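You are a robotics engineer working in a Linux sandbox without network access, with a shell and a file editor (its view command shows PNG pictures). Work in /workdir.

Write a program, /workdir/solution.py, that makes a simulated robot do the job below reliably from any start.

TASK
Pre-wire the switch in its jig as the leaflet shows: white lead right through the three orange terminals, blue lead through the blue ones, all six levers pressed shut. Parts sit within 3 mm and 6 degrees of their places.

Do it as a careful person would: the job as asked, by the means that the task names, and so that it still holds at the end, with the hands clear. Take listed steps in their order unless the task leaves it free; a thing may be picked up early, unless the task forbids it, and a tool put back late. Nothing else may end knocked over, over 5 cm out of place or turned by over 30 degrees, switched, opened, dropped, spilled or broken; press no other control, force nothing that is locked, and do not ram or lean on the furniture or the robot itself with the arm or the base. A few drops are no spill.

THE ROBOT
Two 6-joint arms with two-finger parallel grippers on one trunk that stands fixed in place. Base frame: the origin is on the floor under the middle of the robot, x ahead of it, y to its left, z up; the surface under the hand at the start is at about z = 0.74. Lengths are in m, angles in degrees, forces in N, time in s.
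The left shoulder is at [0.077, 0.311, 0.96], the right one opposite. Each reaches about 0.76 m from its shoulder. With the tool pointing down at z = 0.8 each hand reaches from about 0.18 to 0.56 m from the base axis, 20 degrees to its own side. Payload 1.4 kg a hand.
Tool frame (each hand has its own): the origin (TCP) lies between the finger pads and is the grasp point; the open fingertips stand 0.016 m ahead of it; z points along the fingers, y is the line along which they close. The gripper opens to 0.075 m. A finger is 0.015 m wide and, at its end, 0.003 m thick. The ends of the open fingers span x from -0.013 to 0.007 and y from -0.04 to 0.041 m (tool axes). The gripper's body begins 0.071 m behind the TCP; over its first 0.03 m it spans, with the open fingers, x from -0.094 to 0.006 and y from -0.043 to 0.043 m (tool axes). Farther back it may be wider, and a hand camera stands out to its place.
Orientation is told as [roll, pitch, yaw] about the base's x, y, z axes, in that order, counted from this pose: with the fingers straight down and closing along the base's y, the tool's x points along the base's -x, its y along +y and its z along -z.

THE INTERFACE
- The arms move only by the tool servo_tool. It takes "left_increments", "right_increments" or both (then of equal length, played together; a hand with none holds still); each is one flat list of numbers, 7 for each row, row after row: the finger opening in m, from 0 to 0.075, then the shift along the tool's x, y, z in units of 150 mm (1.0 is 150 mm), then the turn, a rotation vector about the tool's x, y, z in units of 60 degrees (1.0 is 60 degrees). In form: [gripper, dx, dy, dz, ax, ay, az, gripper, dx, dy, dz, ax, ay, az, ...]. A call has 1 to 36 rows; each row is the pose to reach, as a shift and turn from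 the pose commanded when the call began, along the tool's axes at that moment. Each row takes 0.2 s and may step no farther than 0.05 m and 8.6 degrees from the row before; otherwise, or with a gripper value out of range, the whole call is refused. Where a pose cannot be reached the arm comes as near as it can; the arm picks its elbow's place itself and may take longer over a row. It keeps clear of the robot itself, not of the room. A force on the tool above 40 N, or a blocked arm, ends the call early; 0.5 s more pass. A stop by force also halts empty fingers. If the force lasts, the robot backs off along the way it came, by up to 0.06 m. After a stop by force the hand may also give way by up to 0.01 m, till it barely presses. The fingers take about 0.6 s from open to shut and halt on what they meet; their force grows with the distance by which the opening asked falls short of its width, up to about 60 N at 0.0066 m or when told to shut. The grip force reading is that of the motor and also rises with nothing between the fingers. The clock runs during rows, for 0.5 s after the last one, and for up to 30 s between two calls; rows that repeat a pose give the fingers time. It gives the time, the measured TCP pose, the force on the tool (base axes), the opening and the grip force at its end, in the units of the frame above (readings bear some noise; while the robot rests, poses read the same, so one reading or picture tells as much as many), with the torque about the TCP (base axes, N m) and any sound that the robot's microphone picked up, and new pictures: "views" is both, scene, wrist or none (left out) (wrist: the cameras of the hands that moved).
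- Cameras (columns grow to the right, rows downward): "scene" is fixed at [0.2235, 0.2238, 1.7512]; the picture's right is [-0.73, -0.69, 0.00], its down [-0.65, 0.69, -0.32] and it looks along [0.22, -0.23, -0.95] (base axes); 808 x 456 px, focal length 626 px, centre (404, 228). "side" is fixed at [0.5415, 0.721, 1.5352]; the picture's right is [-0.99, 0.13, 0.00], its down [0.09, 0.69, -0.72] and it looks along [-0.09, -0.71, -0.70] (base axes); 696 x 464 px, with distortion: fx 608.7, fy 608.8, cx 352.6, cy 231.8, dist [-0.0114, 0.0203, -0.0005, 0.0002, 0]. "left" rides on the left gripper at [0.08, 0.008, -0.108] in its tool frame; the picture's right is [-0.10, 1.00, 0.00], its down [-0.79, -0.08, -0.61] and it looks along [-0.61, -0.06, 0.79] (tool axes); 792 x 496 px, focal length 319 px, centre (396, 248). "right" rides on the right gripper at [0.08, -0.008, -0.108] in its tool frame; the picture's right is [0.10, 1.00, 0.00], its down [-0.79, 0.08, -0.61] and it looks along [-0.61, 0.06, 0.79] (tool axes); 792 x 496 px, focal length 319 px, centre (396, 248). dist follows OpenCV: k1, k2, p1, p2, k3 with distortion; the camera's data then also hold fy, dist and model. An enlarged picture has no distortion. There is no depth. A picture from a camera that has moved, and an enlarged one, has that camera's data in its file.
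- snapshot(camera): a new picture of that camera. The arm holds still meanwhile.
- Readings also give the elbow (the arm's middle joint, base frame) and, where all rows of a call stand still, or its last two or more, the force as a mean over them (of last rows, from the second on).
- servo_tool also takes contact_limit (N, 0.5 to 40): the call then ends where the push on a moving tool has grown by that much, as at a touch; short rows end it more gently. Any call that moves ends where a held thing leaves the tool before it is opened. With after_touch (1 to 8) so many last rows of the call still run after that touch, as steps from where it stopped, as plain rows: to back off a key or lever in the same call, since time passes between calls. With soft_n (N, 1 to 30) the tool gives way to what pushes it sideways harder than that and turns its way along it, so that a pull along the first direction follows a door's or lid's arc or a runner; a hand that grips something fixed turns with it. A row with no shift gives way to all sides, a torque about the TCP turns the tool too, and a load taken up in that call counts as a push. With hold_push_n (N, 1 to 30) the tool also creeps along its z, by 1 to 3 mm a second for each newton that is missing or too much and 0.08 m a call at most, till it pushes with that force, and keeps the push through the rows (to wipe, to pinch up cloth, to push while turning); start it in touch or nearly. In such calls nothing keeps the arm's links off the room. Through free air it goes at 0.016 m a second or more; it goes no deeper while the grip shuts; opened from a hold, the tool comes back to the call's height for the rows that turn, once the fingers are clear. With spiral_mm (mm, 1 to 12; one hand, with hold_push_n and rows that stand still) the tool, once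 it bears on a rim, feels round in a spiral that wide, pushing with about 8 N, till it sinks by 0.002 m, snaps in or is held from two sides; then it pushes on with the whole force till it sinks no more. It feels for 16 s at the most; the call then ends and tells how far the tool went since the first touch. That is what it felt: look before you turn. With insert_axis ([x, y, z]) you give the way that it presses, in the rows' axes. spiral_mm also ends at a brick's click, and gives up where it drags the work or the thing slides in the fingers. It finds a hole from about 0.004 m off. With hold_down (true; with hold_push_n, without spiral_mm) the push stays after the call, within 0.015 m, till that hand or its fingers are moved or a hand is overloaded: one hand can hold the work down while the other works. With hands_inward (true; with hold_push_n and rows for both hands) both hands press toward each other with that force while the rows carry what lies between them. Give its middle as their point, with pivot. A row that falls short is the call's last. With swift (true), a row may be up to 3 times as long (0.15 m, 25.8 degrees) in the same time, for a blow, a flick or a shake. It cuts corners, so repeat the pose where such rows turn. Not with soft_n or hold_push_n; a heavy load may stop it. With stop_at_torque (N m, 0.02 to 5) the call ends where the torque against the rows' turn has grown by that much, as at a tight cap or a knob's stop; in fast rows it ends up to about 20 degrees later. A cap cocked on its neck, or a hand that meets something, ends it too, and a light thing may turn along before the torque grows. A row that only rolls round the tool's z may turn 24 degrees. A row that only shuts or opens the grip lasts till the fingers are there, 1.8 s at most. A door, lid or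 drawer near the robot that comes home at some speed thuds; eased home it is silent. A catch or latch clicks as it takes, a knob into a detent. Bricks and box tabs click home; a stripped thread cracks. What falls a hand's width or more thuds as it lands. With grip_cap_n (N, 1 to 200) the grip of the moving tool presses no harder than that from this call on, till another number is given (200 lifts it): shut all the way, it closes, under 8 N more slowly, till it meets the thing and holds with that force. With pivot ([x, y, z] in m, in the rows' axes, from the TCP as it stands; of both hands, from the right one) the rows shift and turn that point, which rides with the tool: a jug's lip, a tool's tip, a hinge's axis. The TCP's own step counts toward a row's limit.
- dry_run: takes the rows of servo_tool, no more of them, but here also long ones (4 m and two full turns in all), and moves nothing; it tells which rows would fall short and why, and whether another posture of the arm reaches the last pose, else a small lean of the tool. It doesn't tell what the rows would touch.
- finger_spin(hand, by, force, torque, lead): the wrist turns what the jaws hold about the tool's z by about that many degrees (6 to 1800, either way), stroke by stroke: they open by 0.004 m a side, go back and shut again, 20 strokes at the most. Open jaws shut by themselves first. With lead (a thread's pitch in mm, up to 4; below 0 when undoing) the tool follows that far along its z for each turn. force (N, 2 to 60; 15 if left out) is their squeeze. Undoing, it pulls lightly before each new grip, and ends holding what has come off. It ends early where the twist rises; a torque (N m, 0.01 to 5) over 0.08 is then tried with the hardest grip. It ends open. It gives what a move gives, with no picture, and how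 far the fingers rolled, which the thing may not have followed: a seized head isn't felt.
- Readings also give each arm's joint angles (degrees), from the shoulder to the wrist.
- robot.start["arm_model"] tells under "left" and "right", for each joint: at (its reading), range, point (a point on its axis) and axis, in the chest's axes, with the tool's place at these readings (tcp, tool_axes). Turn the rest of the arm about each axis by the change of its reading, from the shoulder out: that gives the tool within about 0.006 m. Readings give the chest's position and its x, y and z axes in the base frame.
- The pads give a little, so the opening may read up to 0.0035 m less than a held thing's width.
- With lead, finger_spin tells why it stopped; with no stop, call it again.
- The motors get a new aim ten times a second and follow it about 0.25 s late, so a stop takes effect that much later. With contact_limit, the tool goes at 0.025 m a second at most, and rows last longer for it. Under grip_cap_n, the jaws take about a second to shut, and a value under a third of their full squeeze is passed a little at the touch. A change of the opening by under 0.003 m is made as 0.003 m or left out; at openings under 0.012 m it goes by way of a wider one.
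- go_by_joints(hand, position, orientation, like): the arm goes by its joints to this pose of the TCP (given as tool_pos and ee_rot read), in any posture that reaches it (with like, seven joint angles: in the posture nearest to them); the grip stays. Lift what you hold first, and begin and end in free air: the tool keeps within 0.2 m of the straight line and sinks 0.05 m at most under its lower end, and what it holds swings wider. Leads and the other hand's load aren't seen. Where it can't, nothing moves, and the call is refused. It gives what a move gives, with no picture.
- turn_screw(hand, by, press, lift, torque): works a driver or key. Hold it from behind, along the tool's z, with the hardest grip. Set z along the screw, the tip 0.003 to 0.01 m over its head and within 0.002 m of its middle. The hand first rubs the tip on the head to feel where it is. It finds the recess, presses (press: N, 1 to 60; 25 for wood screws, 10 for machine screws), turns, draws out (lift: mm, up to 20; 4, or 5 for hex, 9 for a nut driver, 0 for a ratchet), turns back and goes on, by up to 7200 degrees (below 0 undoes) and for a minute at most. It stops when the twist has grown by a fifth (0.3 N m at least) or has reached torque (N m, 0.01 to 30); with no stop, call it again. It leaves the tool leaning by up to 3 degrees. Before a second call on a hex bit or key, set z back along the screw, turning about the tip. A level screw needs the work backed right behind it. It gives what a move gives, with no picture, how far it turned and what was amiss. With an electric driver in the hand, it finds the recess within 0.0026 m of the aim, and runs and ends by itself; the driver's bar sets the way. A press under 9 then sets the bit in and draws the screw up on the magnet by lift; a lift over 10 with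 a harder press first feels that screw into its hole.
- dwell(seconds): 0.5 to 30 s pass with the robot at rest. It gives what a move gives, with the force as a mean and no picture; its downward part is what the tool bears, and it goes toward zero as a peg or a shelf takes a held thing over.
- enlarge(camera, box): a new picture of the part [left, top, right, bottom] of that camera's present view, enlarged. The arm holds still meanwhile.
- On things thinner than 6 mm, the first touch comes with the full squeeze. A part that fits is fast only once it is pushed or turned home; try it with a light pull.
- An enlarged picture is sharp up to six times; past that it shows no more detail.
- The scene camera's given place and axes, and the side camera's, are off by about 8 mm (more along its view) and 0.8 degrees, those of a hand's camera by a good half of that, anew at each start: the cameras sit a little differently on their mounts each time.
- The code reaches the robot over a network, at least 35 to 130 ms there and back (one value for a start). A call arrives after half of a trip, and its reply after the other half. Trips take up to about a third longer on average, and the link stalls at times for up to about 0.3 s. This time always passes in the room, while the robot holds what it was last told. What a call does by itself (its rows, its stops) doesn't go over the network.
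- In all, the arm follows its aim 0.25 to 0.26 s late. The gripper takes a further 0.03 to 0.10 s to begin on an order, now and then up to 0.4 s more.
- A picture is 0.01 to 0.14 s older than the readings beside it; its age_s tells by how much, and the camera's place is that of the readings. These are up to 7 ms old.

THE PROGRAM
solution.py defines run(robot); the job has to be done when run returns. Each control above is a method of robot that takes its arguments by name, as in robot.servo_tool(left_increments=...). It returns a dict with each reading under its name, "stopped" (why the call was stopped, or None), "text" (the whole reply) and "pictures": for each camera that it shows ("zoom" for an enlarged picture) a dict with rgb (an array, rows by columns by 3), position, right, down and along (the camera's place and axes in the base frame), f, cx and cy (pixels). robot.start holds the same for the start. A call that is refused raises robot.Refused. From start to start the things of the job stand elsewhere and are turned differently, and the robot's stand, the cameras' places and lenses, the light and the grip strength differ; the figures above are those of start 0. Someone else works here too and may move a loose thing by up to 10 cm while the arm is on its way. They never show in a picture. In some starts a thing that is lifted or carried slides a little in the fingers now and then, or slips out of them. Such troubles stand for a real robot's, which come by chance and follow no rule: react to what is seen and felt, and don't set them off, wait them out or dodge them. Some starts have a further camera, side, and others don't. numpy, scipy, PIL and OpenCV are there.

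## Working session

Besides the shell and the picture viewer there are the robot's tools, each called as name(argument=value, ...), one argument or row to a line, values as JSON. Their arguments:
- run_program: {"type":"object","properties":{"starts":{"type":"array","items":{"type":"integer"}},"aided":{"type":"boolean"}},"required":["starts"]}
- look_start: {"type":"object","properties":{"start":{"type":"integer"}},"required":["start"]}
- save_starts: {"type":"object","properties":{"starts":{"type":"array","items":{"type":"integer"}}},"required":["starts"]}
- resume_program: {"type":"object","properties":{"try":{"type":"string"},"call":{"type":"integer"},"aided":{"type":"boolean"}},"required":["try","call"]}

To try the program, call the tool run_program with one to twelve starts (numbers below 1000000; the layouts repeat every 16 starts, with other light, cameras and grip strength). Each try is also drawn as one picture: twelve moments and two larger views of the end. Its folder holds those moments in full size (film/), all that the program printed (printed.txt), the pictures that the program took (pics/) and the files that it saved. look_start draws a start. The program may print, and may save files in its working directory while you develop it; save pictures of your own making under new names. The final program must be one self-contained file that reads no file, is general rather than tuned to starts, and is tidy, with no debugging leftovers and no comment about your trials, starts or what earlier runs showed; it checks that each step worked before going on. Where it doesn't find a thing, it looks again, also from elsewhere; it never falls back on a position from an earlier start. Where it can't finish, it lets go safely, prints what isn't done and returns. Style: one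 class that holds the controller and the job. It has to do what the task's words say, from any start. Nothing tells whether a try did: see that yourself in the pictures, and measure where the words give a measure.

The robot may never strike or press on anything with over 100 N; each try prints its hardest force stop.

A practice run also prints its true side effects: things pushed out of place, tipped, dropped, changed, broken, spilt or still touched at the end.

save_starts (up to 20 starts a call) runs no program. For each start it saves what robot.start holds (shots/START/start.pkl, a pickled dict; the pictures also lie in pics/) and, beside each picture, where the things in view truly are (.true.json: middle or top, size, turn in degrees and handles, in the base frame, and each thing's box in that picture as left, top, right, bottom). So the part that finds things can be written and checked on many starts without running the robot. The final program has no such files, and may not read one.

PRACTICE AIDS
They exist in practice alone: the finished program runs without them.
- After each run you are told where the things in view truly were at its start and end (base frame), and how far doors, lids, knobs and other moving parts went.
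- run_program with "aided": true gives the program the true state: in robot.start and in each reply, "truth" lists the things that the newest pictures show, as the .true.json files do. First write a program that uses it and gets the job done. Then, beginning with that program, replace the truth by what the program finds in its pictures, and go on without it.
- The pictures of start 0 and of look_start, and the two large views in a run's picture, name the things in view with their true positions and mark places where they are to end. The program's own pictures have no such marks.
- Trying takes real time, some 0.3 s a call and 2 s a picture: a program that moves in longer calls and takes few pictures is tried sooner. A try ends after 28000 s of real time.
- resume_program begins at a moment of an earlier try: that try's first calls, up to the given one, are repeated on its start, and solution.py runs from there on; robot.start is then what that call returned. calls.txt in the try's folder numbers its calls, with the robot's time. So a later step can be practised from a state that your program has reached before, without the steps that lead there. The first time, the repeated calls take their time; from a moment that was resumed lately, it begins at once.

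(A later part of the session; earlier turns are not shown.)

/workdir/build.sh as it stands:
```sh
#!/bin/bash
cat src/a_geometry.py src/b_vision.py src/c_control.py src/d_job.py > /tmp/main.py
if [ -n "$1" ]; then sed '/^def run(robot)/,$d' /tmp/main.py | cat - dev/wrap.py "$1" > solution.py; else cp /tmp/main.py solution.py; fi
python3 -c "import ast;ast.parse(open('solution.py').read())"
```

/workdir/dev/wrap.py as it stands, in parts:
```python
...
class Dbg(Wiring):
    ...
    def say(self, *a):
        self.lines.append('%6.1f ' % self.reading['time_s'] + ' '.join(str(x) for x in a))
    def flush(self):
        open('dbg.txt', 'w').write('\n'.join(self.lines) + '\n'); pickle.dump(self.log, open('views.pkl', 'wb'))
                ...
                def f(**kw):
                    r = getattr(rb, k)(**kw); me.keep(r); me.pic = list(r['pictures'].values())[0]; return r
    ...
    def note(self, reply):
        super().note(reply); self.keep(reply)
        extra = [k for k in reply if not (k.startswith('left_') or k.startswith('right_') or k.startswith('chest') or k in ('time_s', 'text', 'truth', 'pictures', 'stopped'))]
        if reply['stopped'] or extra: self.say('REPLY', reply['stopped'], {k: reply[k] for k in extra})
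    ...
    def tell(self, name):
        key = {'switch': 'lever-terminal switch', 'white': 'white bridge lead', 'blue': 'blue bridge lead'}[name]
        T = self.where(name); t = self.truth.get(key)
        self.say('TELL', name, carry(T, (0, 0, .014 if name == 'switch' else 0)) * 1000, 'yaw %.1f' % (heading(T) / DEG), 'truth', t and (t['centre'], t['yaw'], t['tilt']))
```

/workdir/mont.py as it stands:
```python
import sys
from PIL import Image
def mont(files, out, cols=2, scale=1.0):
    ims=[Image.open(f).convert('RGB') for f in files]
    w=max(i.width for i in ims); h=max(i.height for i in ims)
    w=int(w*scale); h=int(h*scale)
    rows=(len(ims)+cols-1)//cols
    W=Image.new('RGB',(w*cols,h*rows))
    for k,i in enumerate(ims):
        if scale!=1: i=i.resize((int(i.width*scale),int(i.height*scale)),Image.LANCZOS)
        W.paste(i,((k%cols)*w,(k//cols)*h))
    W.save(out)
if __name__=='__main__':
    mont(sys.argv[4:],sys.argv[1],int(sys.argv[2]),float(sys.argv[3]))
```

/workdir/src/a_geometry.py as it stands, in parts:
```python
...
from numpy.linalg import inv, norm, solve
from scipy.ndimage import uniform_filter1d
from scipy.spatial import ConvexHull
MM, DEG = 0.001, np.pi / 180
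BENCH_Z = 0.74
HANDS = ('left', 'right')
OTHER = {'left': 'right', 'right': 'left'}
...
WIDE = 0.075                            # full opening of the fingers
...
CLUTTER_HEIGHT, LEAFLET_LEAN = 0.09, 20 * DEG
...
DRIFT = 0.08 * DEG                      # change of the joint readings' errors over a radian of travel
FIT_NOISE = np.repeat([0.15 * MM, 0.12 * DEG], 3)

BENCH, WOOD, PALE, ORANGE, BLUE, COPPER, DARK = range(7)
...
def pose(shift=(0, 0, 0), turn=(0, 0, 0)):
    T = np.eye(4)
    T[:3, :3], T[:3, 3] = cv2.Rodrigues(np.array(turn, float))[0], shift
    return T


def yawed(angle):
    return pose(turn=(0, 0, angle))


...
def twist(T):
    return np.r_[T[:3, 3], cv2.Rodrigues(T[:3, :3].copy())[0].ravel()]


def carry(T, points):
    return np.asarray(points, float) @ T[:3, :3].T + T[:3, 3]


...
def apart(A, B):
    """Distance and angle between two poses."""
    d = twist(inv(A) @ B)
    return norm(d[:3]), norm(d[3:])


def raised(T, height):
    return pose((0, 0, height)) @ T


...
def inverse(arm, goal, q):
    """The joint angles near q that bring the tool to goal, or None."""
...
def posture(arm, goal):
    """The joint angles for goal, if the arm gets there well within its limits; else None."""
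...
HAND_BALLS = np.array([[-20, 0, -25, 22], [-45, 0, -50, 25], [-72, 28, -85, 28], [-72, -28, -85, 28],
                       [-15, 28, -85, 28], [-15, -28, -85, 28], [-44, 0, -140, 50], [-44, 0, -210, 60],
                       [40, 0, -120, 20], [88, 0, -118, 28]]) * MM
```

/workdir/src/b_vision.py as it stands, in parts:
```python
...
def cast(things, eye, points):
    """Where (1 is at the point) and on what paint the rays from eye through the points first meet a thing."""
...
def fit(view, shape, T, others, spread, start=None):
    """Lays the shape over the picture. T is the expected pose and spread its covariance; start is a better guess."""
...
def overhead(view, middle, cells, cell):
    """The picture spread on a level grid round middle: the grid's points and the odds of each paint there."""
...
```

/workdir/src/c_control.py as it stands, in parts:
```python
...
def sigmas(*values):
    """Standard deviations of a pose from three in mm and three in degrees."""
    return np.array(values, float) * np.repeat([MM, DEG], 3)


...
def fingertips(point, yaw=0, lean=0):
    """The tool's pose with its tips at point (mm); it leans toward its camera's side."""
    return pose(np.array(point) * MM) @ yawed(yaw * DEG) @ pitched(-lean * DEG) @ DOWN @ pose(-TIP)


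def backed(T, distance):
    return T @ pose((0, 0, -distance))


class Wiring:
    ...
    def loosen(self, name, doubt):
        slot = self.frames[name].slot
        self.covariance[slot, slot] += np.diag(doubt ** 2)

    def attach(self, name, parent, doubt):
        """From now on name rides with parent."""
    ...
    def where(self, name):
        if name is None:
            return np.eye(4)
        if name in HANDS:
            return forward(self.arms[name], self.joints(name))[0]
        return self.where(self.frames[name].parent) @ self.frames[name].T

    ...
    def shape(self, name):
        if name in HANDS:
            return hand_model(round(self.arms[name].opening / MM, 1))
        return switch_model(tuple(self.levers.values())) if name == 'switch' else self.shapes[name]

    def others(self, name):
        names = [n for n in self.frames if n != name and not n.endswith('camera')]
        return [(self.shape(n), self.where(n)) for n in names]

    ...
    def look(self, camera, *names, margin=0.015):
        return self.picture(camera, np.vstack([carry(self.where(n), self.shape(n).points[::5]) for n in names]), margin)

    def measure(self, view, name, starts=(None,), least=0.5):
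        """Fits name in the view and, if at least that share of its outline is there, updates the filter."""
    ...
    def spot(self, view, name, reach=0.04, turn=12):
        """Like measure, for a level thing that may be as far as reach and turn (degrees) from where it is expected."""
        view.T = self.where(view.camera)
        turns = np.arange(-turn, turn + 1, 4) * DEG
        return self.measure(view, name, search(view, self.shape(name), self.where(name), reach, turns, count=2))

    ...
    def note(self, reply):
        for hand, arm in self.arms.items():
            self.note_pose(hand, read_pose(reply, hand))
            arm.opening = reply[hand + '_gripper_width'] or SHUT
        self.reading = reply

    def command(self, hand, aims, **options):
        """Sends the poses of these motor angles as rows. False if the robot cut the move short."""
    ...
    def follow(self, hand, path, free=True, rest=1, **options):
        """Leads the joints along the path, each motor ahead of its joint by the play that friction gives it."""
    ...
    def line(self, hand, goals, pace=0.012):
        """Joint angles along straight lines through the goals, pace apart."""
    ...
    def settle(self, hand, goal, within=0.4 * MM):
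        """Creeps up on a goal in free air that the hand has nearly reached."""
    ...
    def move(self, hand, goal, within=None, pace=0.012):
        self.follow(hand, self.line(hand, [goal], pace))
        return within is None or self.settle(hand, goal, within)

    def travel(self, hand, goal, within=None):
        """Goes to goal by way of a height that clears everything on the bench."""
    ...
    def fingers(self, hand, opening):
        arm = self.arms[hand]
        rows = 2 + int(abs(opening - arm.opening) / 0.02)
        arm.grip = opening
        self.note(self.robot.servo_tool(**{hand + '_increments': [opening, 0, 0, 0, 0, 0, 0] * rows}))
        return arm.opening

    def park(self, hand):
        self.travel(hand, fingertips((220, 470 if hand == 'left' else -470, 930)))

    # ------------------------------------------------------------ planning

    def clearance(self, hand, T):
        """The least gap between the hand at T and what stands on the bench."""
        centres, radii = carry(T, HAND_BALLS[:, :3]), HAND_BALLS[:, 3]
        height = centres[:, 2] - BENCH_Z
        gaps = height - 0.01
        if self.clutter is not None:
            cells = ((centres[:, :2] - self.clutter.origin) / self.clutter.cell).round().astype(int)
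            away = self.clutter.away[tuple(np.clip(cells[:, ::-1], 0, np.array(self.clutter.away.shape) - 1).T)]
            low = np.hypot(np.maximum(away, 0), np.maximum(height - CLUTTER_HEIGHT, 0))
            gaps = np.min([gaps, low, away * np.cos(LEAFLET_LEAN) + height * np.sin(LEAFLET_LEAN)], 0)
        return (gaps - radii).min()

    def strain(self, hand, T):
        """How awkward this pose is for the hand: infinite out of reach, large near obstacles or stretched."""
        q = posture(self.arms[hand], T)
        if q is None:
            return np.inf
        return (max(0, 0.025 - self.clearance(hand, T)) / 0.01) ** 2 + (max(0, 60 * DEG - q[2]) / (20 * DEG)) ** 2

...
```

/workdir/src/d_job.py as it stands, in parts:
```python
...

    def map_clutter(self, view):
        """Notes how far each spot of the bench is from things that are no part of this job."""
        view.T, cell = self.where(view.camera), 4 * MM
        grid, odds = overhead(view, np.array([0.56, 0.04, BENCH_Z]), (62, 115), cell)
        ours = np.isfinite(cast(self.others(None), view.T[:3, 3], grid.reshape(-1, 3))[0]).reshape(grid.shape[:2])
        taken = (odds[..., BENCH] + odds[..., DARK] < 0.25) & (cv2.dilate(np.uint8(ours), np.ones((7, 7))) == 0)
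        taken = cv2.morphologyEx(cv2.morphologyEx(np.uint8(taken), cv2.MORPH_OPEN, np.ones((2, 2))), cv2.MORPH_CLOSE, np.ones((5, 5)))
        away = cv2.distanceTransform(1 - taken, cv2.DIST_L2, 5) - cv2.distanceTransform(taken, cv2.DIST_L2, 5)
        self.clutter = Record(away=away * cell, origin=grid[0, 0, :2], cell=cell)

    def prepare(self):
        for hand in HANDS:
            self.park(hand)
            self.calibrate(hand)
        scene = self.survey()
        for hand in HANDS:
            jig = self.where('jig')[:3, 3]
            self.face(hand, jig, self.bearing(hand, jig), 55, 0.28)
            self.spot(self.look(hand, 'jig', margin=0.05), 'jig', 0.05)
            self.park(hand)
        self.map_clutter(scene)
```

View /tmp/s.png

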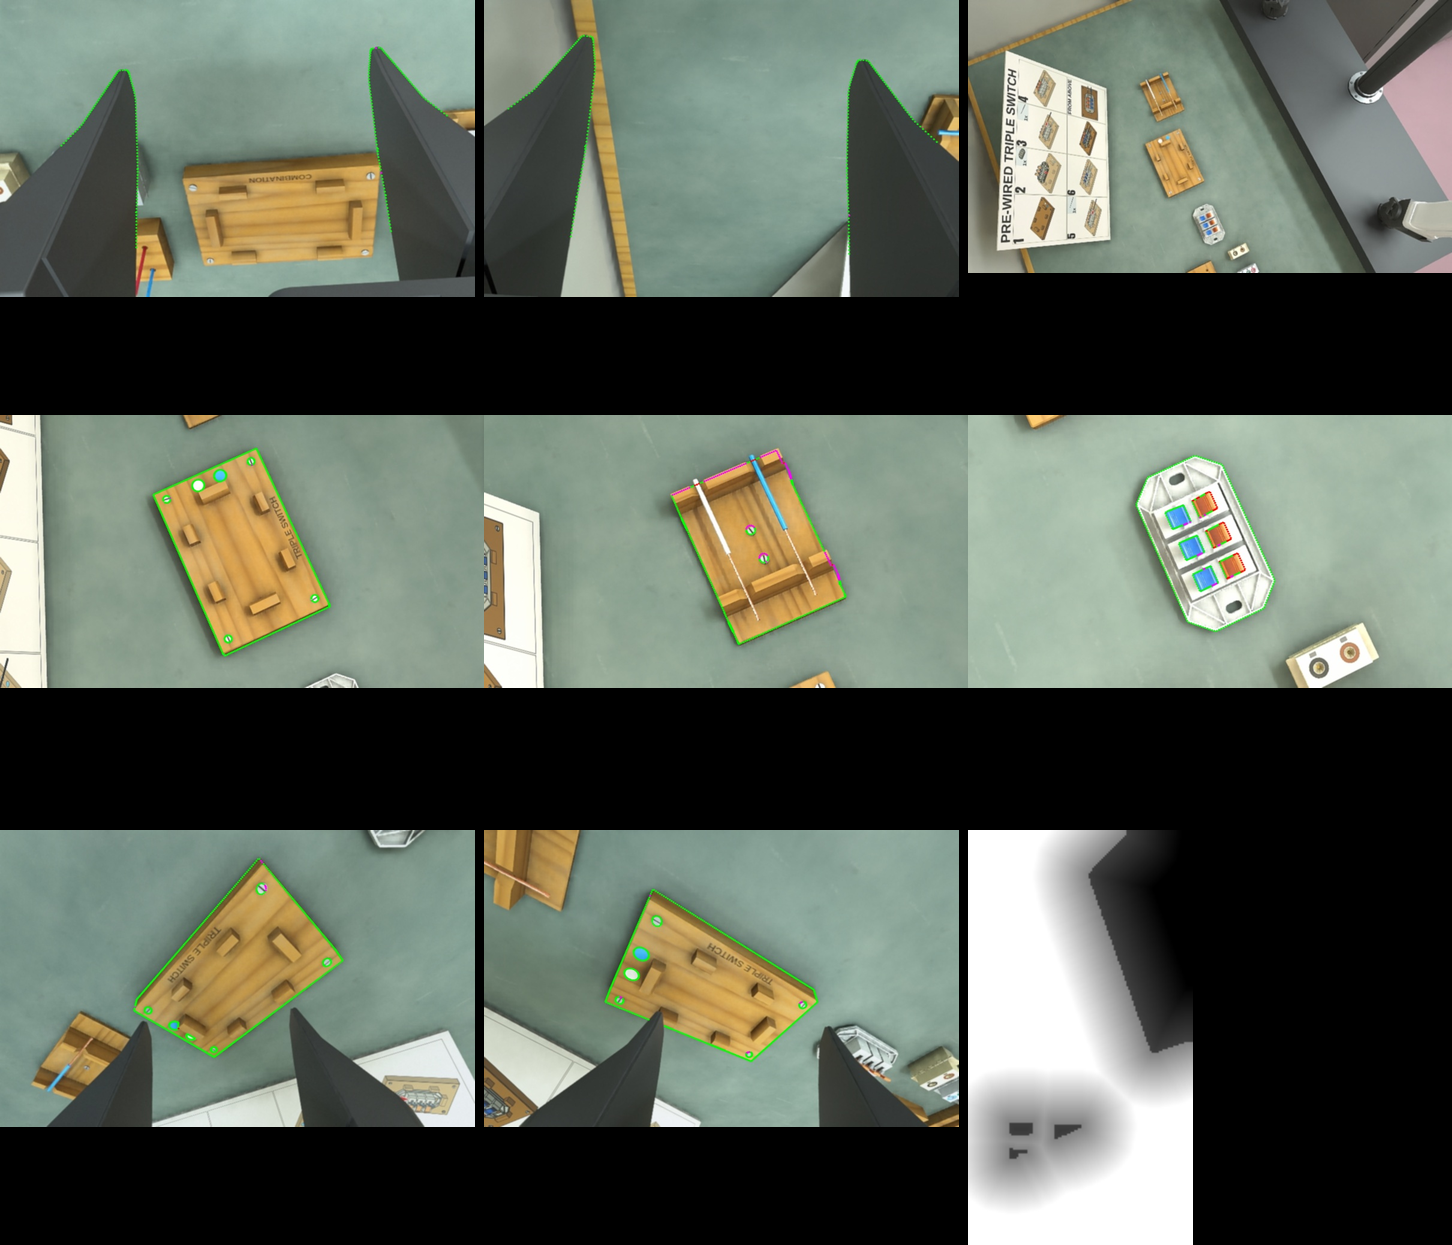

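```bash
cd /workdir/src; python3 - <<'E'
s=open('d_job.py').read()
a=s.index('    def map_clutter'); b=s.index('    def prepare')
s=s[:a]+'''    def map_clutter(self, view):
        """Notes how far each spot of the bench is from things that are no part of this job."""
        view.T, cell = self.where(view.camera), 4 * MM
        grid, odds = overhead(view, np.array([0.54, 0.04, BENCH_Z]), (65, 115), cell)
        ours = np.isfinite(cast(self.others(None), view.T[:3, 3], grid.reshape(-1, 3))[0]).reshape(grid.shape[:2])
        taken = (odds[..., BENCH] + odds[..., DARK] < 0.25) & ~binary_dilation(ours, iterations=4)
        taken = binary_closing(binary_opening(taken, np.ones((2, 2))), iterations=3, border_value=1) | taken & False
        unseen = odds.max(-1) < 0.2
        self.clutter = Record(origin=grid[0, 0, :2], cell=cell, low=distance_transform_edt(~(taken | unseen)) * cell,
                              tall=(distance_transform_edt(~taken) - distance_transform_edt(taken)) * cell)

'''.replace(" | taken & False","").replace("binary_closing(binary_opening(taken, np.ones((2, 2))), iterations=3, border_value=1)","binary_opening(taken, np.ones((2, 2)))\n        taken |= binary_closing(taken, iterations=3)")+s[b:]
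s+='''    # ------------------------------------------------------------ picking and placing

    def grasps(self, name):
        """(cost, the tool's pose in the thing's frame) for each way to hold it."""
        if name == 'switch':
            return [(lean / 20 + (yaw % 180) / 300, fingertips((0, 0, 13), yaw, lean))
                    for yaw in (0, 90, 180, 270) for lean in (0, 15, 30)]
        return [(0, fingertips((LEAD_HOLD, 0, -4), 180))]

    def effort(self, hand, T):
        cost = self.strain(hand, T)
        return cost if cost == np.inf or posture(self.arms[hand], raised(T, 0.05)) is not None else np.inf

    def plan(self, name, start, goals):
        """The easiest hand and grasp to take name from start to one of the (cost, pose) goals."""
        best = Record(cost=np.inf)
        for hand, (cost, grasp) in product(HANDS, self.grasps(name)):
            cost += self.effort(hand, start @ grasp) if cost < best.cost else 0
            for extra, goal in goals:
                if cost + extra < best.cost:
                    total = cost + extra + self.effort(hand, goal @ grasp)
                    if total < best.cost:
                        best = Record(cost=total, hand=hand, grasp=grasp, goal=goal)
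        return best

    def free_spots(self, name, height):
        """Poses on the bare bench in front of the jig."""
        things = [carry(self.where(n), self.shape(n).points) for n in THINGS if n != name and n in self.frames]
        spots = np.array([(x, y, BENCH_Z + height) for x in (0.36, 0.32) for y in np.arange(-0.2, 0.21, 0.04)])
        room = norm(spots[:, None, :2] - np.vstack(things)[:, :2], axis=2).min(1)
        room = np.minimum(room, self.clutter_at(spots)[0])
        chosen = spots[np.argsort(np.abs(spots[:, 1]) - spots[:, 0] - 10 * np.minimum(room, 0.075))[:2]]
        return [pose(spot) @ yawed(yaw * DEG) for spot in chosen for yaw in range(0, 360, 45)]

    def route(self, name, goal):
        """A plan straight to goal or, where that is too awkward, to a spot from which it is easy."""
        start = self.where(name)
        direct = self.plan(name, start, [(0, goal)])
        if direct.cost < DETOUR:
            return direct
        spots = [(DETOUR + self.plan(name, spot, [(0, goal)]).cost, spot) for spot in self.free_spots(name, 0)]
        return min(direct, self.plan(name, start, spots), key=lambda plan: plan.cost)

    def pick(self, name, hand, grasp):
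        """Takes name up. False if it is not where it was or the fingers get no hold of it."""
        opening, width = (WIDE, 0.04) if name == 'switch' else (0.024, 0.001)
        self.park(OTHER[hand])
        self.fingers(hand, opening)
        self.travel(hand, self.hover(hand, self.where(name) @ grasp, 0.09))
        self.loosen(name, sigmas(2, 2, 0, 0, 0, 2))
        if not self.spot(self.look(hand, name, margin=0.03), name, 0.02):
            return False
        self.move(hand, backed(self.where(name) @ grasp, 0.04), 1.5 * MM)
        if not self.measure(self.look(hand, name), name):
            return False
        self.move(hand, self.where(name) @ grasp, 0.7 * MM, pace=0.008)
        held = self.fingers(hand, 0) > width
        self.attach(name, hand, sigmas(1.5, 1.5, 1, 2, 2, 2))
        self.move(hand, raised(self.where(hand), 0.05))
        return held and self.measure(self.look(hand, name), name)

    def hover(self, hand, T, distance):
        """The pose as far as can be reached, up to distance, behind T."""
        poses = [backed(T, d) for d in np.linspace(distance, 0.04, 4)]
        return next((P for P in poses if posture(self.arms[hand], P) is not None), raised(T, 0.05))

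    def put(self, name, hand, goal):
        """Sets name down at goal, which is given in the jig's frame, and lets go."""
        def over(height):
            return raised(self.where('jig') @ goal, height) @ inv(self.frames[name].T)

        self.travel(hand, over(0.035), 1.5 * MM)
        for height in (0.035, 0.016):
            self.move(hand, over(height), 0.5 * MM)
            view = self.look(hand, name, 'jig')
            self.measure(view, 'jig')
            self.loosen(name, sigmas(1, 1, 1, 2, 2, 2))
            self.measure(view, name)
        self.settle(hand, over(0.016))
        self.follow(hand, self.line(hand, [over(-0.003)], 0.003), free=False)
        self.attach(name, 'jig', sigmas(1, 1, 1, 1, 1, 1))
        self.fingers(hand, WIDE)
        self.move(hand, backed(self.where(hand), 0.07))
        view = self.look(hand, name, 'jig')
        self.measure(view, 'jig')
        return self.measure(view, name)

'''
open('d_job.py','w').write(s)
s=open('c_control.py').read()
a=s.index('    def clearance'); b=s.index('    def strain')
s=s[:a]+'''    def clutter_at(self, points):
        """The distances from these points to any clutter and to the foot of clutter that may be tall."""
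        if self.clutter is None:
            return np.ones((2, len(points)))
        cells = ((points[:, :2] - self.clutter.origin) / self.clutter.cell).round().astype(int)
        index = tuple(np.clip(cells[:, ::-1], 0, np.array(self.clutter.low.shape) - 1).T)
        return self.clutter.low[index], self.clutter.tall[index]

    def clearance(self, T):
        """The least gap between a hand at T and what stands on the bench."""
        centres = carry(T, HAND_BALLS[:, :3])
        height, (low, tall) = centres[:, 2] - BENCH_Z, self.clutter_at(centres)
        gaps = [height + 0.01, np.hypot(low, np.maximum(height - CLUTTER_HEIGHT, 0)),
                tall * np.cos(LEAFLET_LEAN) + height * np.sin(LEAFLET_LEAN)]
        return (gaps - HAND_BALLS[:, 3]).min()

'''+s[b:]
s=s.replace("self.clearance(hand, T)","self.clearance(T)")
s=s.replace('''    def park(self, hand):
        self.travel(hand, fingertips((220, 470 if hand == 'left' else -470, 930)))
''','''    def park(self, hand):
        rest = fingertips((220, 470 if hand == 'left' else -470, 930))
        if apart(self.where(hand), rest)[0] > 0.04:
            self.travel(hand, rest)
''')
open('c_control.py','w').write(s)
s=open('a_geometry.py').read()
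s=s.replace("from scipy.ndimage import uniform_filter1d","from scipy.ndimage import binary_closing, binary_dilation, binary_opening, distance_transform_edt, uniform_filter1d")
s=s.replace("FIT_NOISE =","""DETOUR = 5                              # what setting a thing down for a new grasp costs in planning
LEAD_HOLD = 33                          # where a lead is held, mm from its middle toward its tail
THINGS = ('jig', 'rack', 'switch', 'white', 'blue')
FIT_NOISE =""")
open('a_geometry.py','w').write(s)
s=open('../dev/wrap.py').read()
s=s.replace("k.startswith('left_') or k.startswith('right_')","k.startswith('left') or k.startswith('right')")
open('../dev/wrap.py','w').write(s)
E
cat > ../dev/x1.py <<'E'
def run(robot):
    w = Dbg(robot); w.verbose = True
    try:
        w.prepare(); w.tell('switch')
        for k in range(2):
            goal = w.where('jig') @ pose((0, 0, .018)); t = time.time()
            p = w.route('switch', goal); w.say('plan', p.cost, p.hand, twist(p.grasp) * U, twist(p.goal) * U, time.time() - t)
            G = inv(w.where('jig')) @ p.goal
            w.say('pick', w.pick('switch', p.hand, p.grasp), twist(inv(p.grasp) @ inv(w.frames['switch'].T)) * U, w.arms[p.hand].opening, w.reading[p.hand + '_grasp_force']); w.tell('switch')
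            w.say('put', w.put('switch', p.hand, G)); w.tell('switch')
            w.say('in jig', twist(w.frames['switch'].T) * U)
            if p.goal is goal: break
        for h in HANDS: w.say(h, 'offset', w.arms[h].offset / DEG, 'lag', w.arms[h].lag.T / DEG)
    finally: w.flush()
E
cd ..; ./build.sh dev/x1.py
```

```text
(no output)
```

run_program(
  starts=[12],
  aided=true,
)

```text
start 12: the program crashed; ended at 50 s after 32 calls; force stops 0; side effects: none; picture: runs/008_start12/film.png
truly, at the start (base frame, m): lever-terminal switch middle [0.46, 0.137, 0.754], turned 90.0 degrees; white bridge lead middle [0.452, -0.24, 0.765], turned -90.0 degrees; blue bridge lead middle [0.408, -0.24, 0.765], turned -90.0 degrees; grey bell push module middle [0.42, 0.34, 0.757], turned -90.0 degrees; white socket module middle [0.42, 0.285, 0.757], turned -90.0 degrees; red pigtail middle [0.511, 0.334, 0.788], turned -90.0 degrees; brown pigtail middle [0.512, 0.302, 0.788], turned -90.0 degrees; cream switch module middle [0.42, 0.23, 0.757], turned -90.0 degrees; white pigtail middle [0.512, 0.268, 0.788], turned -90.0 degrees; blue pigtail middle [0.547, 0.333, 0.788], turned -90.0 degrees; green pigtail middle [0.547, 0.3, 0.788], turned -90.0 degrees; black pigtail middle [0.548, 0.268, 0.788], turned -90.0 degrees; first orange terminal lever middle [0.45, 0.156, 0.776], turned to 60.0 degrees (shut 0.0, open 60.0); yellow pigtail middle [0.548, 0.236, 0.788], turned -90.0 degrees; white face plate middle [0.44, 0.655, 0.757], turned -90.0 degrees; first blue terminal lever middle [0.469, 0.156, 0.776], turned to 60.0 degrees (shut 0.0, open 60.0)
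truly, at the end (base frame, m): lever-terminal switch middle [0.46, 0.137, 0.754], turned 90.0 degrees; white bridge lead middle [0.452, -0.24, 0.765], turned -90.0 degrees; blue bridge lead middle [0.408, -0.24, 0.765], turned -90.0 degrees; second blue terminal lever middle [0.469, 0.137, 0.776], turned to 60.0 degrees (shut 0.0, open 60.0); second orange terminal lever middle [0.45, 0.137, 0.776], turned to 60.0 degrees (shut 0.0, open 60.0); first blue terminal lever middle [0.469, 0.156, 0.776], turned to 60.0 degrees (shut 0.0, open 60.0); first orange terminal lever middle [0.45, 0.156, 0.776], turned to 60.0 degrees (shut 0.0, open 60.0); third blue terminal lever middle [0.469, 0.117, 0.776], turned to 60.0 degrees (shut 0.0, open 60.0); third orange terminal lever middle [0.45, 0.117, 0.776], turned to 60.0 degrees (shut 0.0, open 60.0); cream switch module middle [0.42, 0.23, 0.757], turned -90.0 degrees; yellow pigtail middle [0.548, 0.236, 0.788], turned -90.0 degrees; white pigtail middle [0.512, 0.268, 0.788], turned -90.0 degrees; black pigtail middle [0.548, 0.268, 0.788], turned -90.0 degrees; white socket module middle [0.42, 0.285, 0.757], turned -90.0 degrees; brown pigtail middle [0.512, 0.302, 0.788], turned -90.0 degrees; green pigtail middle [0.547, 0.3, 0.788], turned -90.0 degrees
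truly, parts that move: first orange terminal lever turns from 0 (shut) to 60 (open) degrees: 60 at the start, 60 to 60 on the way, 60 at the end; first blue terminal lever turns from 0 (shut) to 60 (open) degrees: 60 at the start, 60 to 60 on the way, 60 at the end; third blue terminal lever turns from 0 (shut) to 60 (open) degrees: 60 at the start, 60 to 60 on the way, 60 at the end; third orange terminal lever turns from 0 (shut) to 60 (open) degrees: 60 at the start, 60 to 60 on the way, 60 at the end; second blue terminal lever turns from 0 (shut) to 60 (open) degrees: 60 at the start, 60 to 60 on the way, 60 at the end; second orange terminal lever turns from 0 (shut) to 60 (open) degrees: 60 at the start, 60 to 60 on the way, 60 at the end
Traceback (most recent call last):
  File "solution.py", line 890, in run
    w.say('put', w.put('switch', p.hand, G)); w.tell('switch')
                 ~~~~~^^^^^^^^^^^^^^^^^^^^^
  File "solution.py", line 807, in put
    self.travel(hand, over(0.035), 1.5 * MM)
    ~~~~~~~~~~~^^^^^^^^^^^^^^^^^^^^^^^^^^^^^
  File "solution.py", line 629, in travel
    raise RuntimeError(f'the {hand} hand cannot reach where it has to go')
RuntimeError: the left hand cannot reach where it has to go
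```

```bash
cd /workdir; R=$(ls -d runs/* | tail -1); tail -n +14 $R/dbg.txt | cut -c1-210; python3 mont.py /tmp/s.png 4 0.5 $(ls $R/v*.jpg | tail -n +9)
```

```text
  34.6 TELL switch [464.53 145.02 754.08] yaw 89.8 truth ([0.46, 0.137, 0.754], 90.0, 0)
  34.6 plan 5.75 left [ -2.   0.  29. 180.  -0.  -0.] [320.   0. 740.   0.   0. 135.] 0.5457556247711182
  41.7   follow left 19 to [464.47 143.13 859.07] err [-0.87 -0.48 -0.01] dq [ 0.21  0.19 -0.26  0.44  0.25 -0.23] way [ 1  1  1 -1  1 -1] F [0.5, 0.5, 0.6] w 75.0
  41.7 v9 left camera switch OK share 0.84 n 386 inn [ 3.46  1.61  0.39 -0.4   0.1  -0.19] sig [3.1  4.14 2.11 0.58 0.52 2.05] chi 1.7
  43.9   follow left 5 to [461.64 144.9  809.14] err [1.49 1.94 0.41] dq [-0.29  0.47 -0.91  0.8   0.07 -0.04] way [-1  1  1 -1 -1 -1] F [0.6, -0.2, 1.4] w 75.0
  44.8   follow left 1 to [461.63 144.91 809.14] err [-0.03  0.19 -2.84] dq [-0.17  0.35  0.01 -0.23 -0.37 -0.  ] way [ 1 -1  1 -1 -1  1] F [1.6, -0.5, 1.2] w 75.0
  45.8   follow left 1 to [461.64 144.9  809.14] err [-1.52  0.96 -4.41] dq [-0.04  0.31  0.53 -0.53 -0.02  0.12] way [ 1 -1  1  1  1  1] F [1.5, -1.9, -1.1] w 75.0
  46.7   follow left 1 to [461.64 144.9  809.14] err [-1.83  1.25 -2.19] dq [-0.    0.02  0.55 -0.2   0.06 -0.25] way [ 1 -1 -1  1  1 -1] F [1.0, -0.4, 0.7] w 75.0
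  47.7   follow left 1 to [461.63 144.91 809.15] err [-3.31  1.12 -1.17] dq [-0.01 -0.09  0.47  0.19 -0.15  0.24] way [ 1 -1 -1  1 -1  1] F [-0.2, -0.7, -1.3] w 75.0
  48.9   follow left 1 to [461.64 144.9  809.14] err [ 0.58  0.3  -1.83] dq [ 0.03  0.06  0.37 -0.65  0.26  0.09] way [ 1  1 -1 -1  1 -1] F [-1.9, 0.1, -0.3] w 75.0
  49.9   follow left 1 to [461.64 144.9  809.15] err [ 1.18 -0.38  2.48] dq [ 0.02 -0.1  -0.42  0.34  0.13  0.08] way [ 1 -1 -1  1 -1 -1] F [0.2, 0.5, -1.8] w 75.0
  49.9 v10 left camera switch FAIL share 0.38 n 170 inn [ 0.24  0.92  0.88 -0.11 -0.05 -0.11] sig [0.62 0.69 0.63 0.25 0.24 0.23] chi 2.3
  49.9 pick False [-146.45 -461.66  768.85 -127.58 -126.83    0.02] 0.075 0.1
  49.9 TELL switch [461.71 146.82 754.14] yaw 89.7 truth ([0.46, 0.137, 0.754], 90.0, 0)
```

View /tmp/s.png

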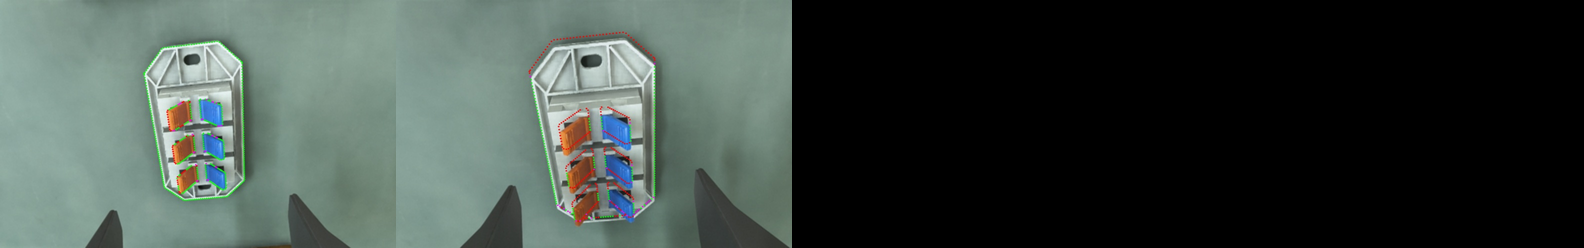

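```bash
cd /workdir; cat > dev/x2.py <<'E'
def run(robot):
    w = Dbg(robot)
    try:
        w.prepare(); hand = 'left'; arm = w.arms[hand]
        G = fingertips((0, 0, 13), 0, 0)
        w.travel(hand, backed(w.where('switch') @ G, .07)); w.loosen('switch', sigmas(2, 2, 0, 0, 0, 2))
        w.spot(w.look(hand, 'switch', margin=.03), 'switch', .02)
        base = arm.q + arm.lag[:, 0]
        def step(d, tag, rows=1, look=True):
            aim = base + np.array(d) * DEG; last = inverse(arm, arm.command, arm.q); q0 = arm.q
            w.command(hand, list(np.linspace(last, aim, rows + 1)[1:]) + [aim]); q1 = arm.q
            w.note(robot.dwell(seconds=1))
            s = ''
            if look:
                v = w.look(hand, 'switch'); f = fit(v, w.shape('switch'), w.where('switch'), w.others('switch'), np.diag(sigmas(3, 3, 3, .5, .5, .5) ** 2))
                s = 'true-est', (f.T[:3, 3] - w.where('switch')[:3, 3]) * 1000, round(f.share, 2)
            w.say(tag, 'aim', np.array(d, float), 'q', (q1 - base) / DEG, 'creep', (arm.q - q1) / DEG, *s)
        for j, b in ((1, 1.4), (2, 1.0), (3, .7)):
            for k in (2, -1, -1.3, -1.6, -2, 0, 1, 1.3, 1.6, 2, -2, 0):
                d = np.zeros(6); d[j] = k * b; step(d, 'j%d' % j)
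    finally: w.flush()
E
./build.sh dev/x2.py
```

```text
(no output)
```

run_program(
  starts=[12],
  aided=true,
)

```text
start 12: the program ran to its end; ended at 135 s after 131 calls; force stops 0; side effects: none; picture: runs/009_start12/film.png
truly, at the start (base frame, m): lever-terminal switch middle [0.46, 0.137, 0.754], turned 90.0 degrees; white bridge lead middle [0.452, -0.24, 0.765], turned -90.0 degrees; blue bridge lead middle [0.408, -0.24, 0.765], turned -90.0 degrees; grey bell push module middle [0.42, 0.34, 0.757], turned -90.0 degrees; white socket module middle [0.42, 0.285, 0.757], turned -90.0 degrees; red pigtail middle [0.511, 0.334, 0.788], turned -90.0 degrees; brown pigtail middle [0.512, 0.302, 0.788], turned -90.0 degrees; cream switch module middle [0.42, 0.23, 0.757], turned -90.0 degrees; white pigtail middle [0.512, 0.268, 0.788], turned -90.0 degrees; blue pigtail middle [0.547, 0.333, 0.788], turned -90.0 degrees; green pigtail middle [0.547, 0.3, 0.788], turned -90.0 degrees; black pigtail middle [0.548, 0.268, 0.788], turned -90.0 degrees; first orange terminal lever middle [0.45, 0.156, 0.776], turned to 60.0 degrees (shut 0.0, open 60.0); yellow pigtail middle [0.548, 0.236, 0.788], turned -90.0 degrees; white face plate middle [0.44, 0.655, 0.757], turned -90.0 degrees; first blue terminal lever middle [0.469, 0.156, 0.776], turned to 60.0 degrees (shut 0.0, open 60.0)
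truly, at the end (base frame, m): lever-terminal switch middle [0.46, 0.137, 0.754], turned 90.0 degrees; white bridge lead middle [0.452, -0.24, 0.765], turned -90.0 degrees; blue bridge lead middle [0.408, -0.24, 0.765], turned -90.0 degrees; second blue terminal lever middle [0.469, 0.137, 0.776], turned to 60.0 degrees (shut 0.0, open 60.0); second orange terminal lever middle [0.45, 0.137, 0.776], turned to 60.0 degrees (shut 0.0, open 60.0); first blue terminal lever middle [0.469, 0.156, 0.776], turned to 60.0 degrees (shut 0.0, open 60.0); third blue terminal lever middle [0.469, 0.117, 0.776], turned to 60.0 degrees (shut 0.0, open 60.0); first orange terminal lever middle [0.45, 0.156, 0.776], turned to 60.0 degrees (shut 0.0, open 60.0); third orange terminal lever middle [0.45, 0.117, 0.776], turned to 60.0 degrees (shut 0.0, open 60.0); cream switch module middle [0.42, 0.23, 0.757], turned -90.0 degrees; yellow pigtail middle [0.548, 0.236, 0.788], turned -90.0 degrees; white pigtail middle [0.512, 0.268, 0.788], turned -90.0 degrees; black pigtail middle [0.548, 0.268, 0.788], turned -90.0 degrees; white socket module middle [0.42, 0.285, 0.757], turned -90.0 degrees; brown pigtail middle [0.512, 0.302, 0.788], turned -90.0 degrees; green pigtail middle [0.547, 0.3, 0.788], turned -90.0 degrees
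truly, parts that move: first orange terminal lever turns from 0 (shut) to 60 (open) degrees: 60 at the start, 60 to 60 on the way, 60 at the end; first blue terminal lever turns from 0 (shut) to 60 (open) degrees: 60 at the start, 60 to 60 on the way, 60 at the end; third blue terminal lever turns from 0 (shut) to 60 (open) degrees: 60 at the start, 60 to 60 on the way, 60 at the end; third orange terminal lever turns from 0 (shut) to 60 (open) degrees: 60 at the start, 60 to 60 on the way, 60 at the end; second blue terminal lever turns from 0 (shut) to 60 (open) degrees: 60 at the start, 60 to 60 on the way, 60 at the end; second orange terminal lever turns from 0 (shut) to 60 (open) degrees: 60 at the start, 60 to 60 on the way, 60 at the end
```

```bash
cd /workdir; R=$(ls -d runs/* | tail -1); tail -n +8 $R/dbg.txt | cut -c1-210
```

```text
  40.4 v9 left camera switch OK share 0.85 n 389 inn [-2.4   4.21  0.38 -0.16  0.52 -0.32] sig [3.22 5.31 2.33 0.65 0.57 2.05] chi 1.4
  43.1 j1 aim [0.  2.8 0.  0.  0.  0. ] q [0.18 1.52 0.43 0.02 0.01 0.2 ] creep [-0.02  0.3  -0.54  0.33  0.02 -0.05] true-est [-0.13  0.59  0.22] 0.84
  45.7 j1 aim [ 0.  -1.4  0.   0.   0.   0. ] q [ 0.21 -0.33  0.25  0.18  0.06  0.15] creep [ 0.    0.28 -0.44  0.14 -0.05  0.04] true-est [ 0.75 -0.18  1.48] 0.82
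  48.3 j1 aim [ 0.   -1.82  0.    0.    0.    0.  ] q [ 0.15 -0.39  0.31  0.18  0.06  0.18] creep [-0.01  0.33 -0.55  0.21 -0.05 -0.02] true-est [0.72 0.46 1.43] 0.84
  50.9 j1 aim [ 0.   -2.24  0.    0.    0.    0.  ] q [ 0.19 -0.38  0.14  0.24  0.09  0.23] creep [-0.02  0.23 -0.41  0.16 -0.03 -0.05] true-est [0.81 0.47 1.69] 0.82
  53.6 j1 aim [ 0.  -2.8  0.   0.   0.   0. ] q [ 0.15 -1.12  0.14  0.26  0.1   0.2 ] creep [-0.03  0.3  -0.46  0.14 -0.07 -0.06] true-est [1.02 0.61 1.67] 0.8
  56.2 j1 aim [0. 0. 0. 0. 0. 0.] q [ 0.23 -1.    0.15  0.12  0.1   0.17] creep [-0.04  0.3  -0.38  0.09 -0.06  0.02] true-est [0.64 0.36 0.51] 0.81
  58.8 j1 aim [0.  1.4 0.  0.  0.  0. ] q [ 0.11 -0.04  0.4  -0.07 -0.    0.14] creep [ 0.01  0.41 -0.64  0.29  0.    0.01] true-est [0.53 0.77 0.2 ] 0.82
  61.5 j1 aim [0.   1.82 0.   0.   0.   0.  ] q [ 0.2   0.5   0.37 -0.04  0.05  0.23] creep [-0.06  0.33 -0.5   0.22  0.01 -0.09] true-est [ 0.15  0.93 -0.03] 0.82
  64.1 j1 aim [0.   2.24 0.   0.   0.   0.  ] q [0.07 1.16 0.25 0.14 0.03 0.2 ] creep [-0.02  0.32 -0.4   0.08 -0.03 -0.05] true-est [ 0.04  1.38 -0.  ] 0.82
  66.7 j1 aim [0.  2.8 0.  0.  0.  0. ] q [0.17 1.81 0.34 0.04 0.05 0.19] creep [ 0.02  0.3  -0.5   0.23 -0.   -0.  ] true-est [-0.45  0.65  0.23] 0.82
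  69.3 j1 aim [ 0.  -2.8  0.   0.   0.   0. ] q [ 0.04 -1.91  0.18  0.12 -0.05  0.2 ] creep [-0.    0.35 -0.54  0.18  0.04 -0.04] true-est [1.36 1.14 1.35] 0.81
  72.0 j1 aim [0. 0. 0. 0. 0. 0.] q [ 0.07 -1.55  0.2   0.08  0.05  0.12] creep [-0.08  0.49 -0.44  0.12 -0.06 -0.02] true-est [0.82 1.62 0.2 ] 0.8
  74.6 j2 aim [0. 0. 2. 0. 0. 0.] q [ 0.01 -1.41  1.86  0.07  0.04  0.14] creep [-0.    0.38 -0.46  0.12 -0.03  0.01] true-est [0.51 1.46 0.05] 0.82
  77.2 j2 aim [ 0.  0. -1.  0.  0.  0.] q [-0.07 -1.19  0.2   0.02 -0.04  0.08] creep [ 0.    0.31 -0.56  0.2   0.05  0.04] true-est [1.12 1.97 0.45] 0.8
  79.9 j2 aim [ 0.   0.  -1.3  0.   0.   0. ] q [-0.02 -1.14 -0.32 -0.02  0.02  0.14] creep [ 0.04  0.38 -0.63  0.27  0.02  0.  ] true-est [0.91 1.44 0.46] 0.79
  82.5 j2 aim [ 0.   0.  -1.6  0.   0.   0. ] q [ 0.04 -1.12 -0.57  0.02  0.08  0.2 ] creep [-0.03  0.33 -0.58  0.21 -0.03 -0.05] true-est [0.78 1.52 0.5 ] 0.8
  85.1 j2 aim [ 0.  0. -2.  0.  0.  0.] q [ 0.06 -1.12 -1.21 -0.06  0.09  0.14] creep [-0.05  0.37 -0.61  0.27 -0.06  0.  ] true-est [0.91 1.48 0.43] 0.8
  87.8 j2 aim [0. 0. 0. 0. 0. 0.] q [ 0.06 -1.05 -0.66  0.01 -0.02  0.12] creep [-0.02  0.34 -0.53  0.24  0.05  0.04] true-est [0.55 1.31 0.37] 0.8
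  90.4 j2 aim [0. 0. 1. 0. 0. 0.] q [ 0.02 -1.05  0.73 -0.03 -0.02  0.16] creep [ 0.02  0.37 -0.53  0.28  0.02 -0.01] true-est [0.5  1.13 0.4 ] 0.81
  93.0 j2 aim [0.  0.  1.3 0.  0.  0. ] q [-0.01 -1.03  1.09  0.01 -0.04  0.12] creep [ 0.01  0.33 -0.49  0.22  0.02  0.02] true-est [0.52 1.32 0.55] 0.8
  95.7 j2 aim [0.  0.  1.6 0.  0.  0. ] q [ 0.11 -0.98  1.27  0.02  0.1   0.14] creep [-0.01  0.34 -0.45  0.18 -0.04  0.05] true-est [0.21 0.84 0.1 ] 0.82
  98.3 j2 aim [0. 0. 2. 0. 0. 0.] q [ 0.01 -0.94  1.43  0.12  0.01  0.14] creep [ 0.01  0.36 -0.49  0.14 -0.03  0.  ] true-est [0.57 1.07 0.22] 0.84
 100.9 j2 aim [ 0.  0. -2.  0.  0.  0.] q [ 0.09 -0.93 -0.76  0.02  0.07  0.15] creep [-0.03  0.24 -0.42  0.16 -0.03  0.02] true-est [0.88 1.16 0.61] 0.8
 103.5 j2 aim [0. 0. 0. 0. 0. 0.] q [-0.05 -0.97 -0.06 -0.03 -0.01  0.1 ] creep [ 0.03  0.35 -0.51  0.22 -0.    0.04] true-est [0.91 1.37 0.4 ] 0.8
 106.2 j3 aim [0.  0.  0.  1.4 0.  0. ] q [ 0.03 -1.01  0.11  0.87 -0.01  0.17] creep [-0.02  0.4  -0.62  0.36 -0.   -0.03] true-est [0.03 1.26 0.46] 0.8
 108.8 j3 aim [ 0.   0.   0.  -0.7  0.   0. ] q [-0.01 -0.89 -0.05  0.1   0.03  0.14] creep [-0.01  0.27 -0.4  -0.13 -0.02  0.01] true-est [0.93 1.47 0.44] 0.79
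 111.4 j3 aim [ 0.    0.    0.   -0.91  0.    0.  ] q [-0.01 -0.89  0.   -0.18 -0.01  0.14] creep [ 0.02  0.29 -0.45  0.14  0.02  0.03] true-est [0.84 1.22 0.46] 0.79
 114.1 j3 aim [ 0.    0.    0.   -1.12  0.    0.  ] q [ 0.03 -0.84 -0.07 -0.48 -0.02  0.09] creep [ 0.01  0.31 -0.48  0.15  0.03  0.05] true-est [0.96 1.02 0.4 ] 0.8
 116.7 j3 aim [ 0.   0.   0.  -1.4  0.   0. ] q [ 0.   -0.8  -0.07 -0.83 -0.02  0.07] creep [ 0.02  0.25 -0.4   0.13  0.05  0.06] true-est [0.95 1.24 0.47] 0.81
 119.3 j3 aim [0. 0. 0. 0. 0. 0.] q [-0.01 -0.88  0.1  -0.91 -0.02  0.16] creep [ 0.    0.26 -0.46  0.3   0.02 -0.01] true-est [0.16 1.52 0.66] 0.8
 121.9 j3 aim [0.  0.  0.  0.7 0.  0. ] q [ 0.05 -0.87  0.1  -0.08  0.04  0.2 ] creep [-0.06  0.35 -0.53  0.34 -0.05 -0.06] true-est [0.23 1.37 0.4 ] 0.81
 124.6 j3 aim [0.   0.   0.   0.91 0.   0.  ] q [ 0.02 -0.87  0.15 -0.03  0.    0.17] creep [-0.04  0.35 -0.56  0.28 -0.01 -0.03] true-est [0.35 1.41 0.49] 0.81
 127.2 j3 aim [0.   0.   0.   1.12 0.   0.  ] q [-0.05 -0.86  0.12  0.08 -0.03  0.09] creep [ 0.02  0.35 -0.52  0.26 -0.01  0.06] true-est [0.13 1.41 0.5 ] 0.81
 129.8 j3 aim [0.  0.  0.  1.4 0.  0. ] q [-0.06 -0.8   0.12  0.85 -0.07  0.07] creep [ 0.    0.34 -0.52  0.19  0.05  0.07] true-est [0.18 1.65 0.31] 0.8
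 132.4 j3 aim [ 0.   0.   0.  -1.4  0.   0. ] q [-0.07 -0.76  0.04 -0.35 -0.    0.19] creep [ 0.1   0.3  -0.42 -0.16  0.01 -0.01] true-est [0.82 0.98 0.25] 0.8
 135.1 j3 aim [0. 0. 0. 0. 0. 0.] q [ 0.11 -0.72 -0.03 -0.2   0.06  0.16] creep [ 0.02  0.28 -0.4   0.17 -0.02  0.03] true-est [0.03 0.54 0.42] 0.78
```

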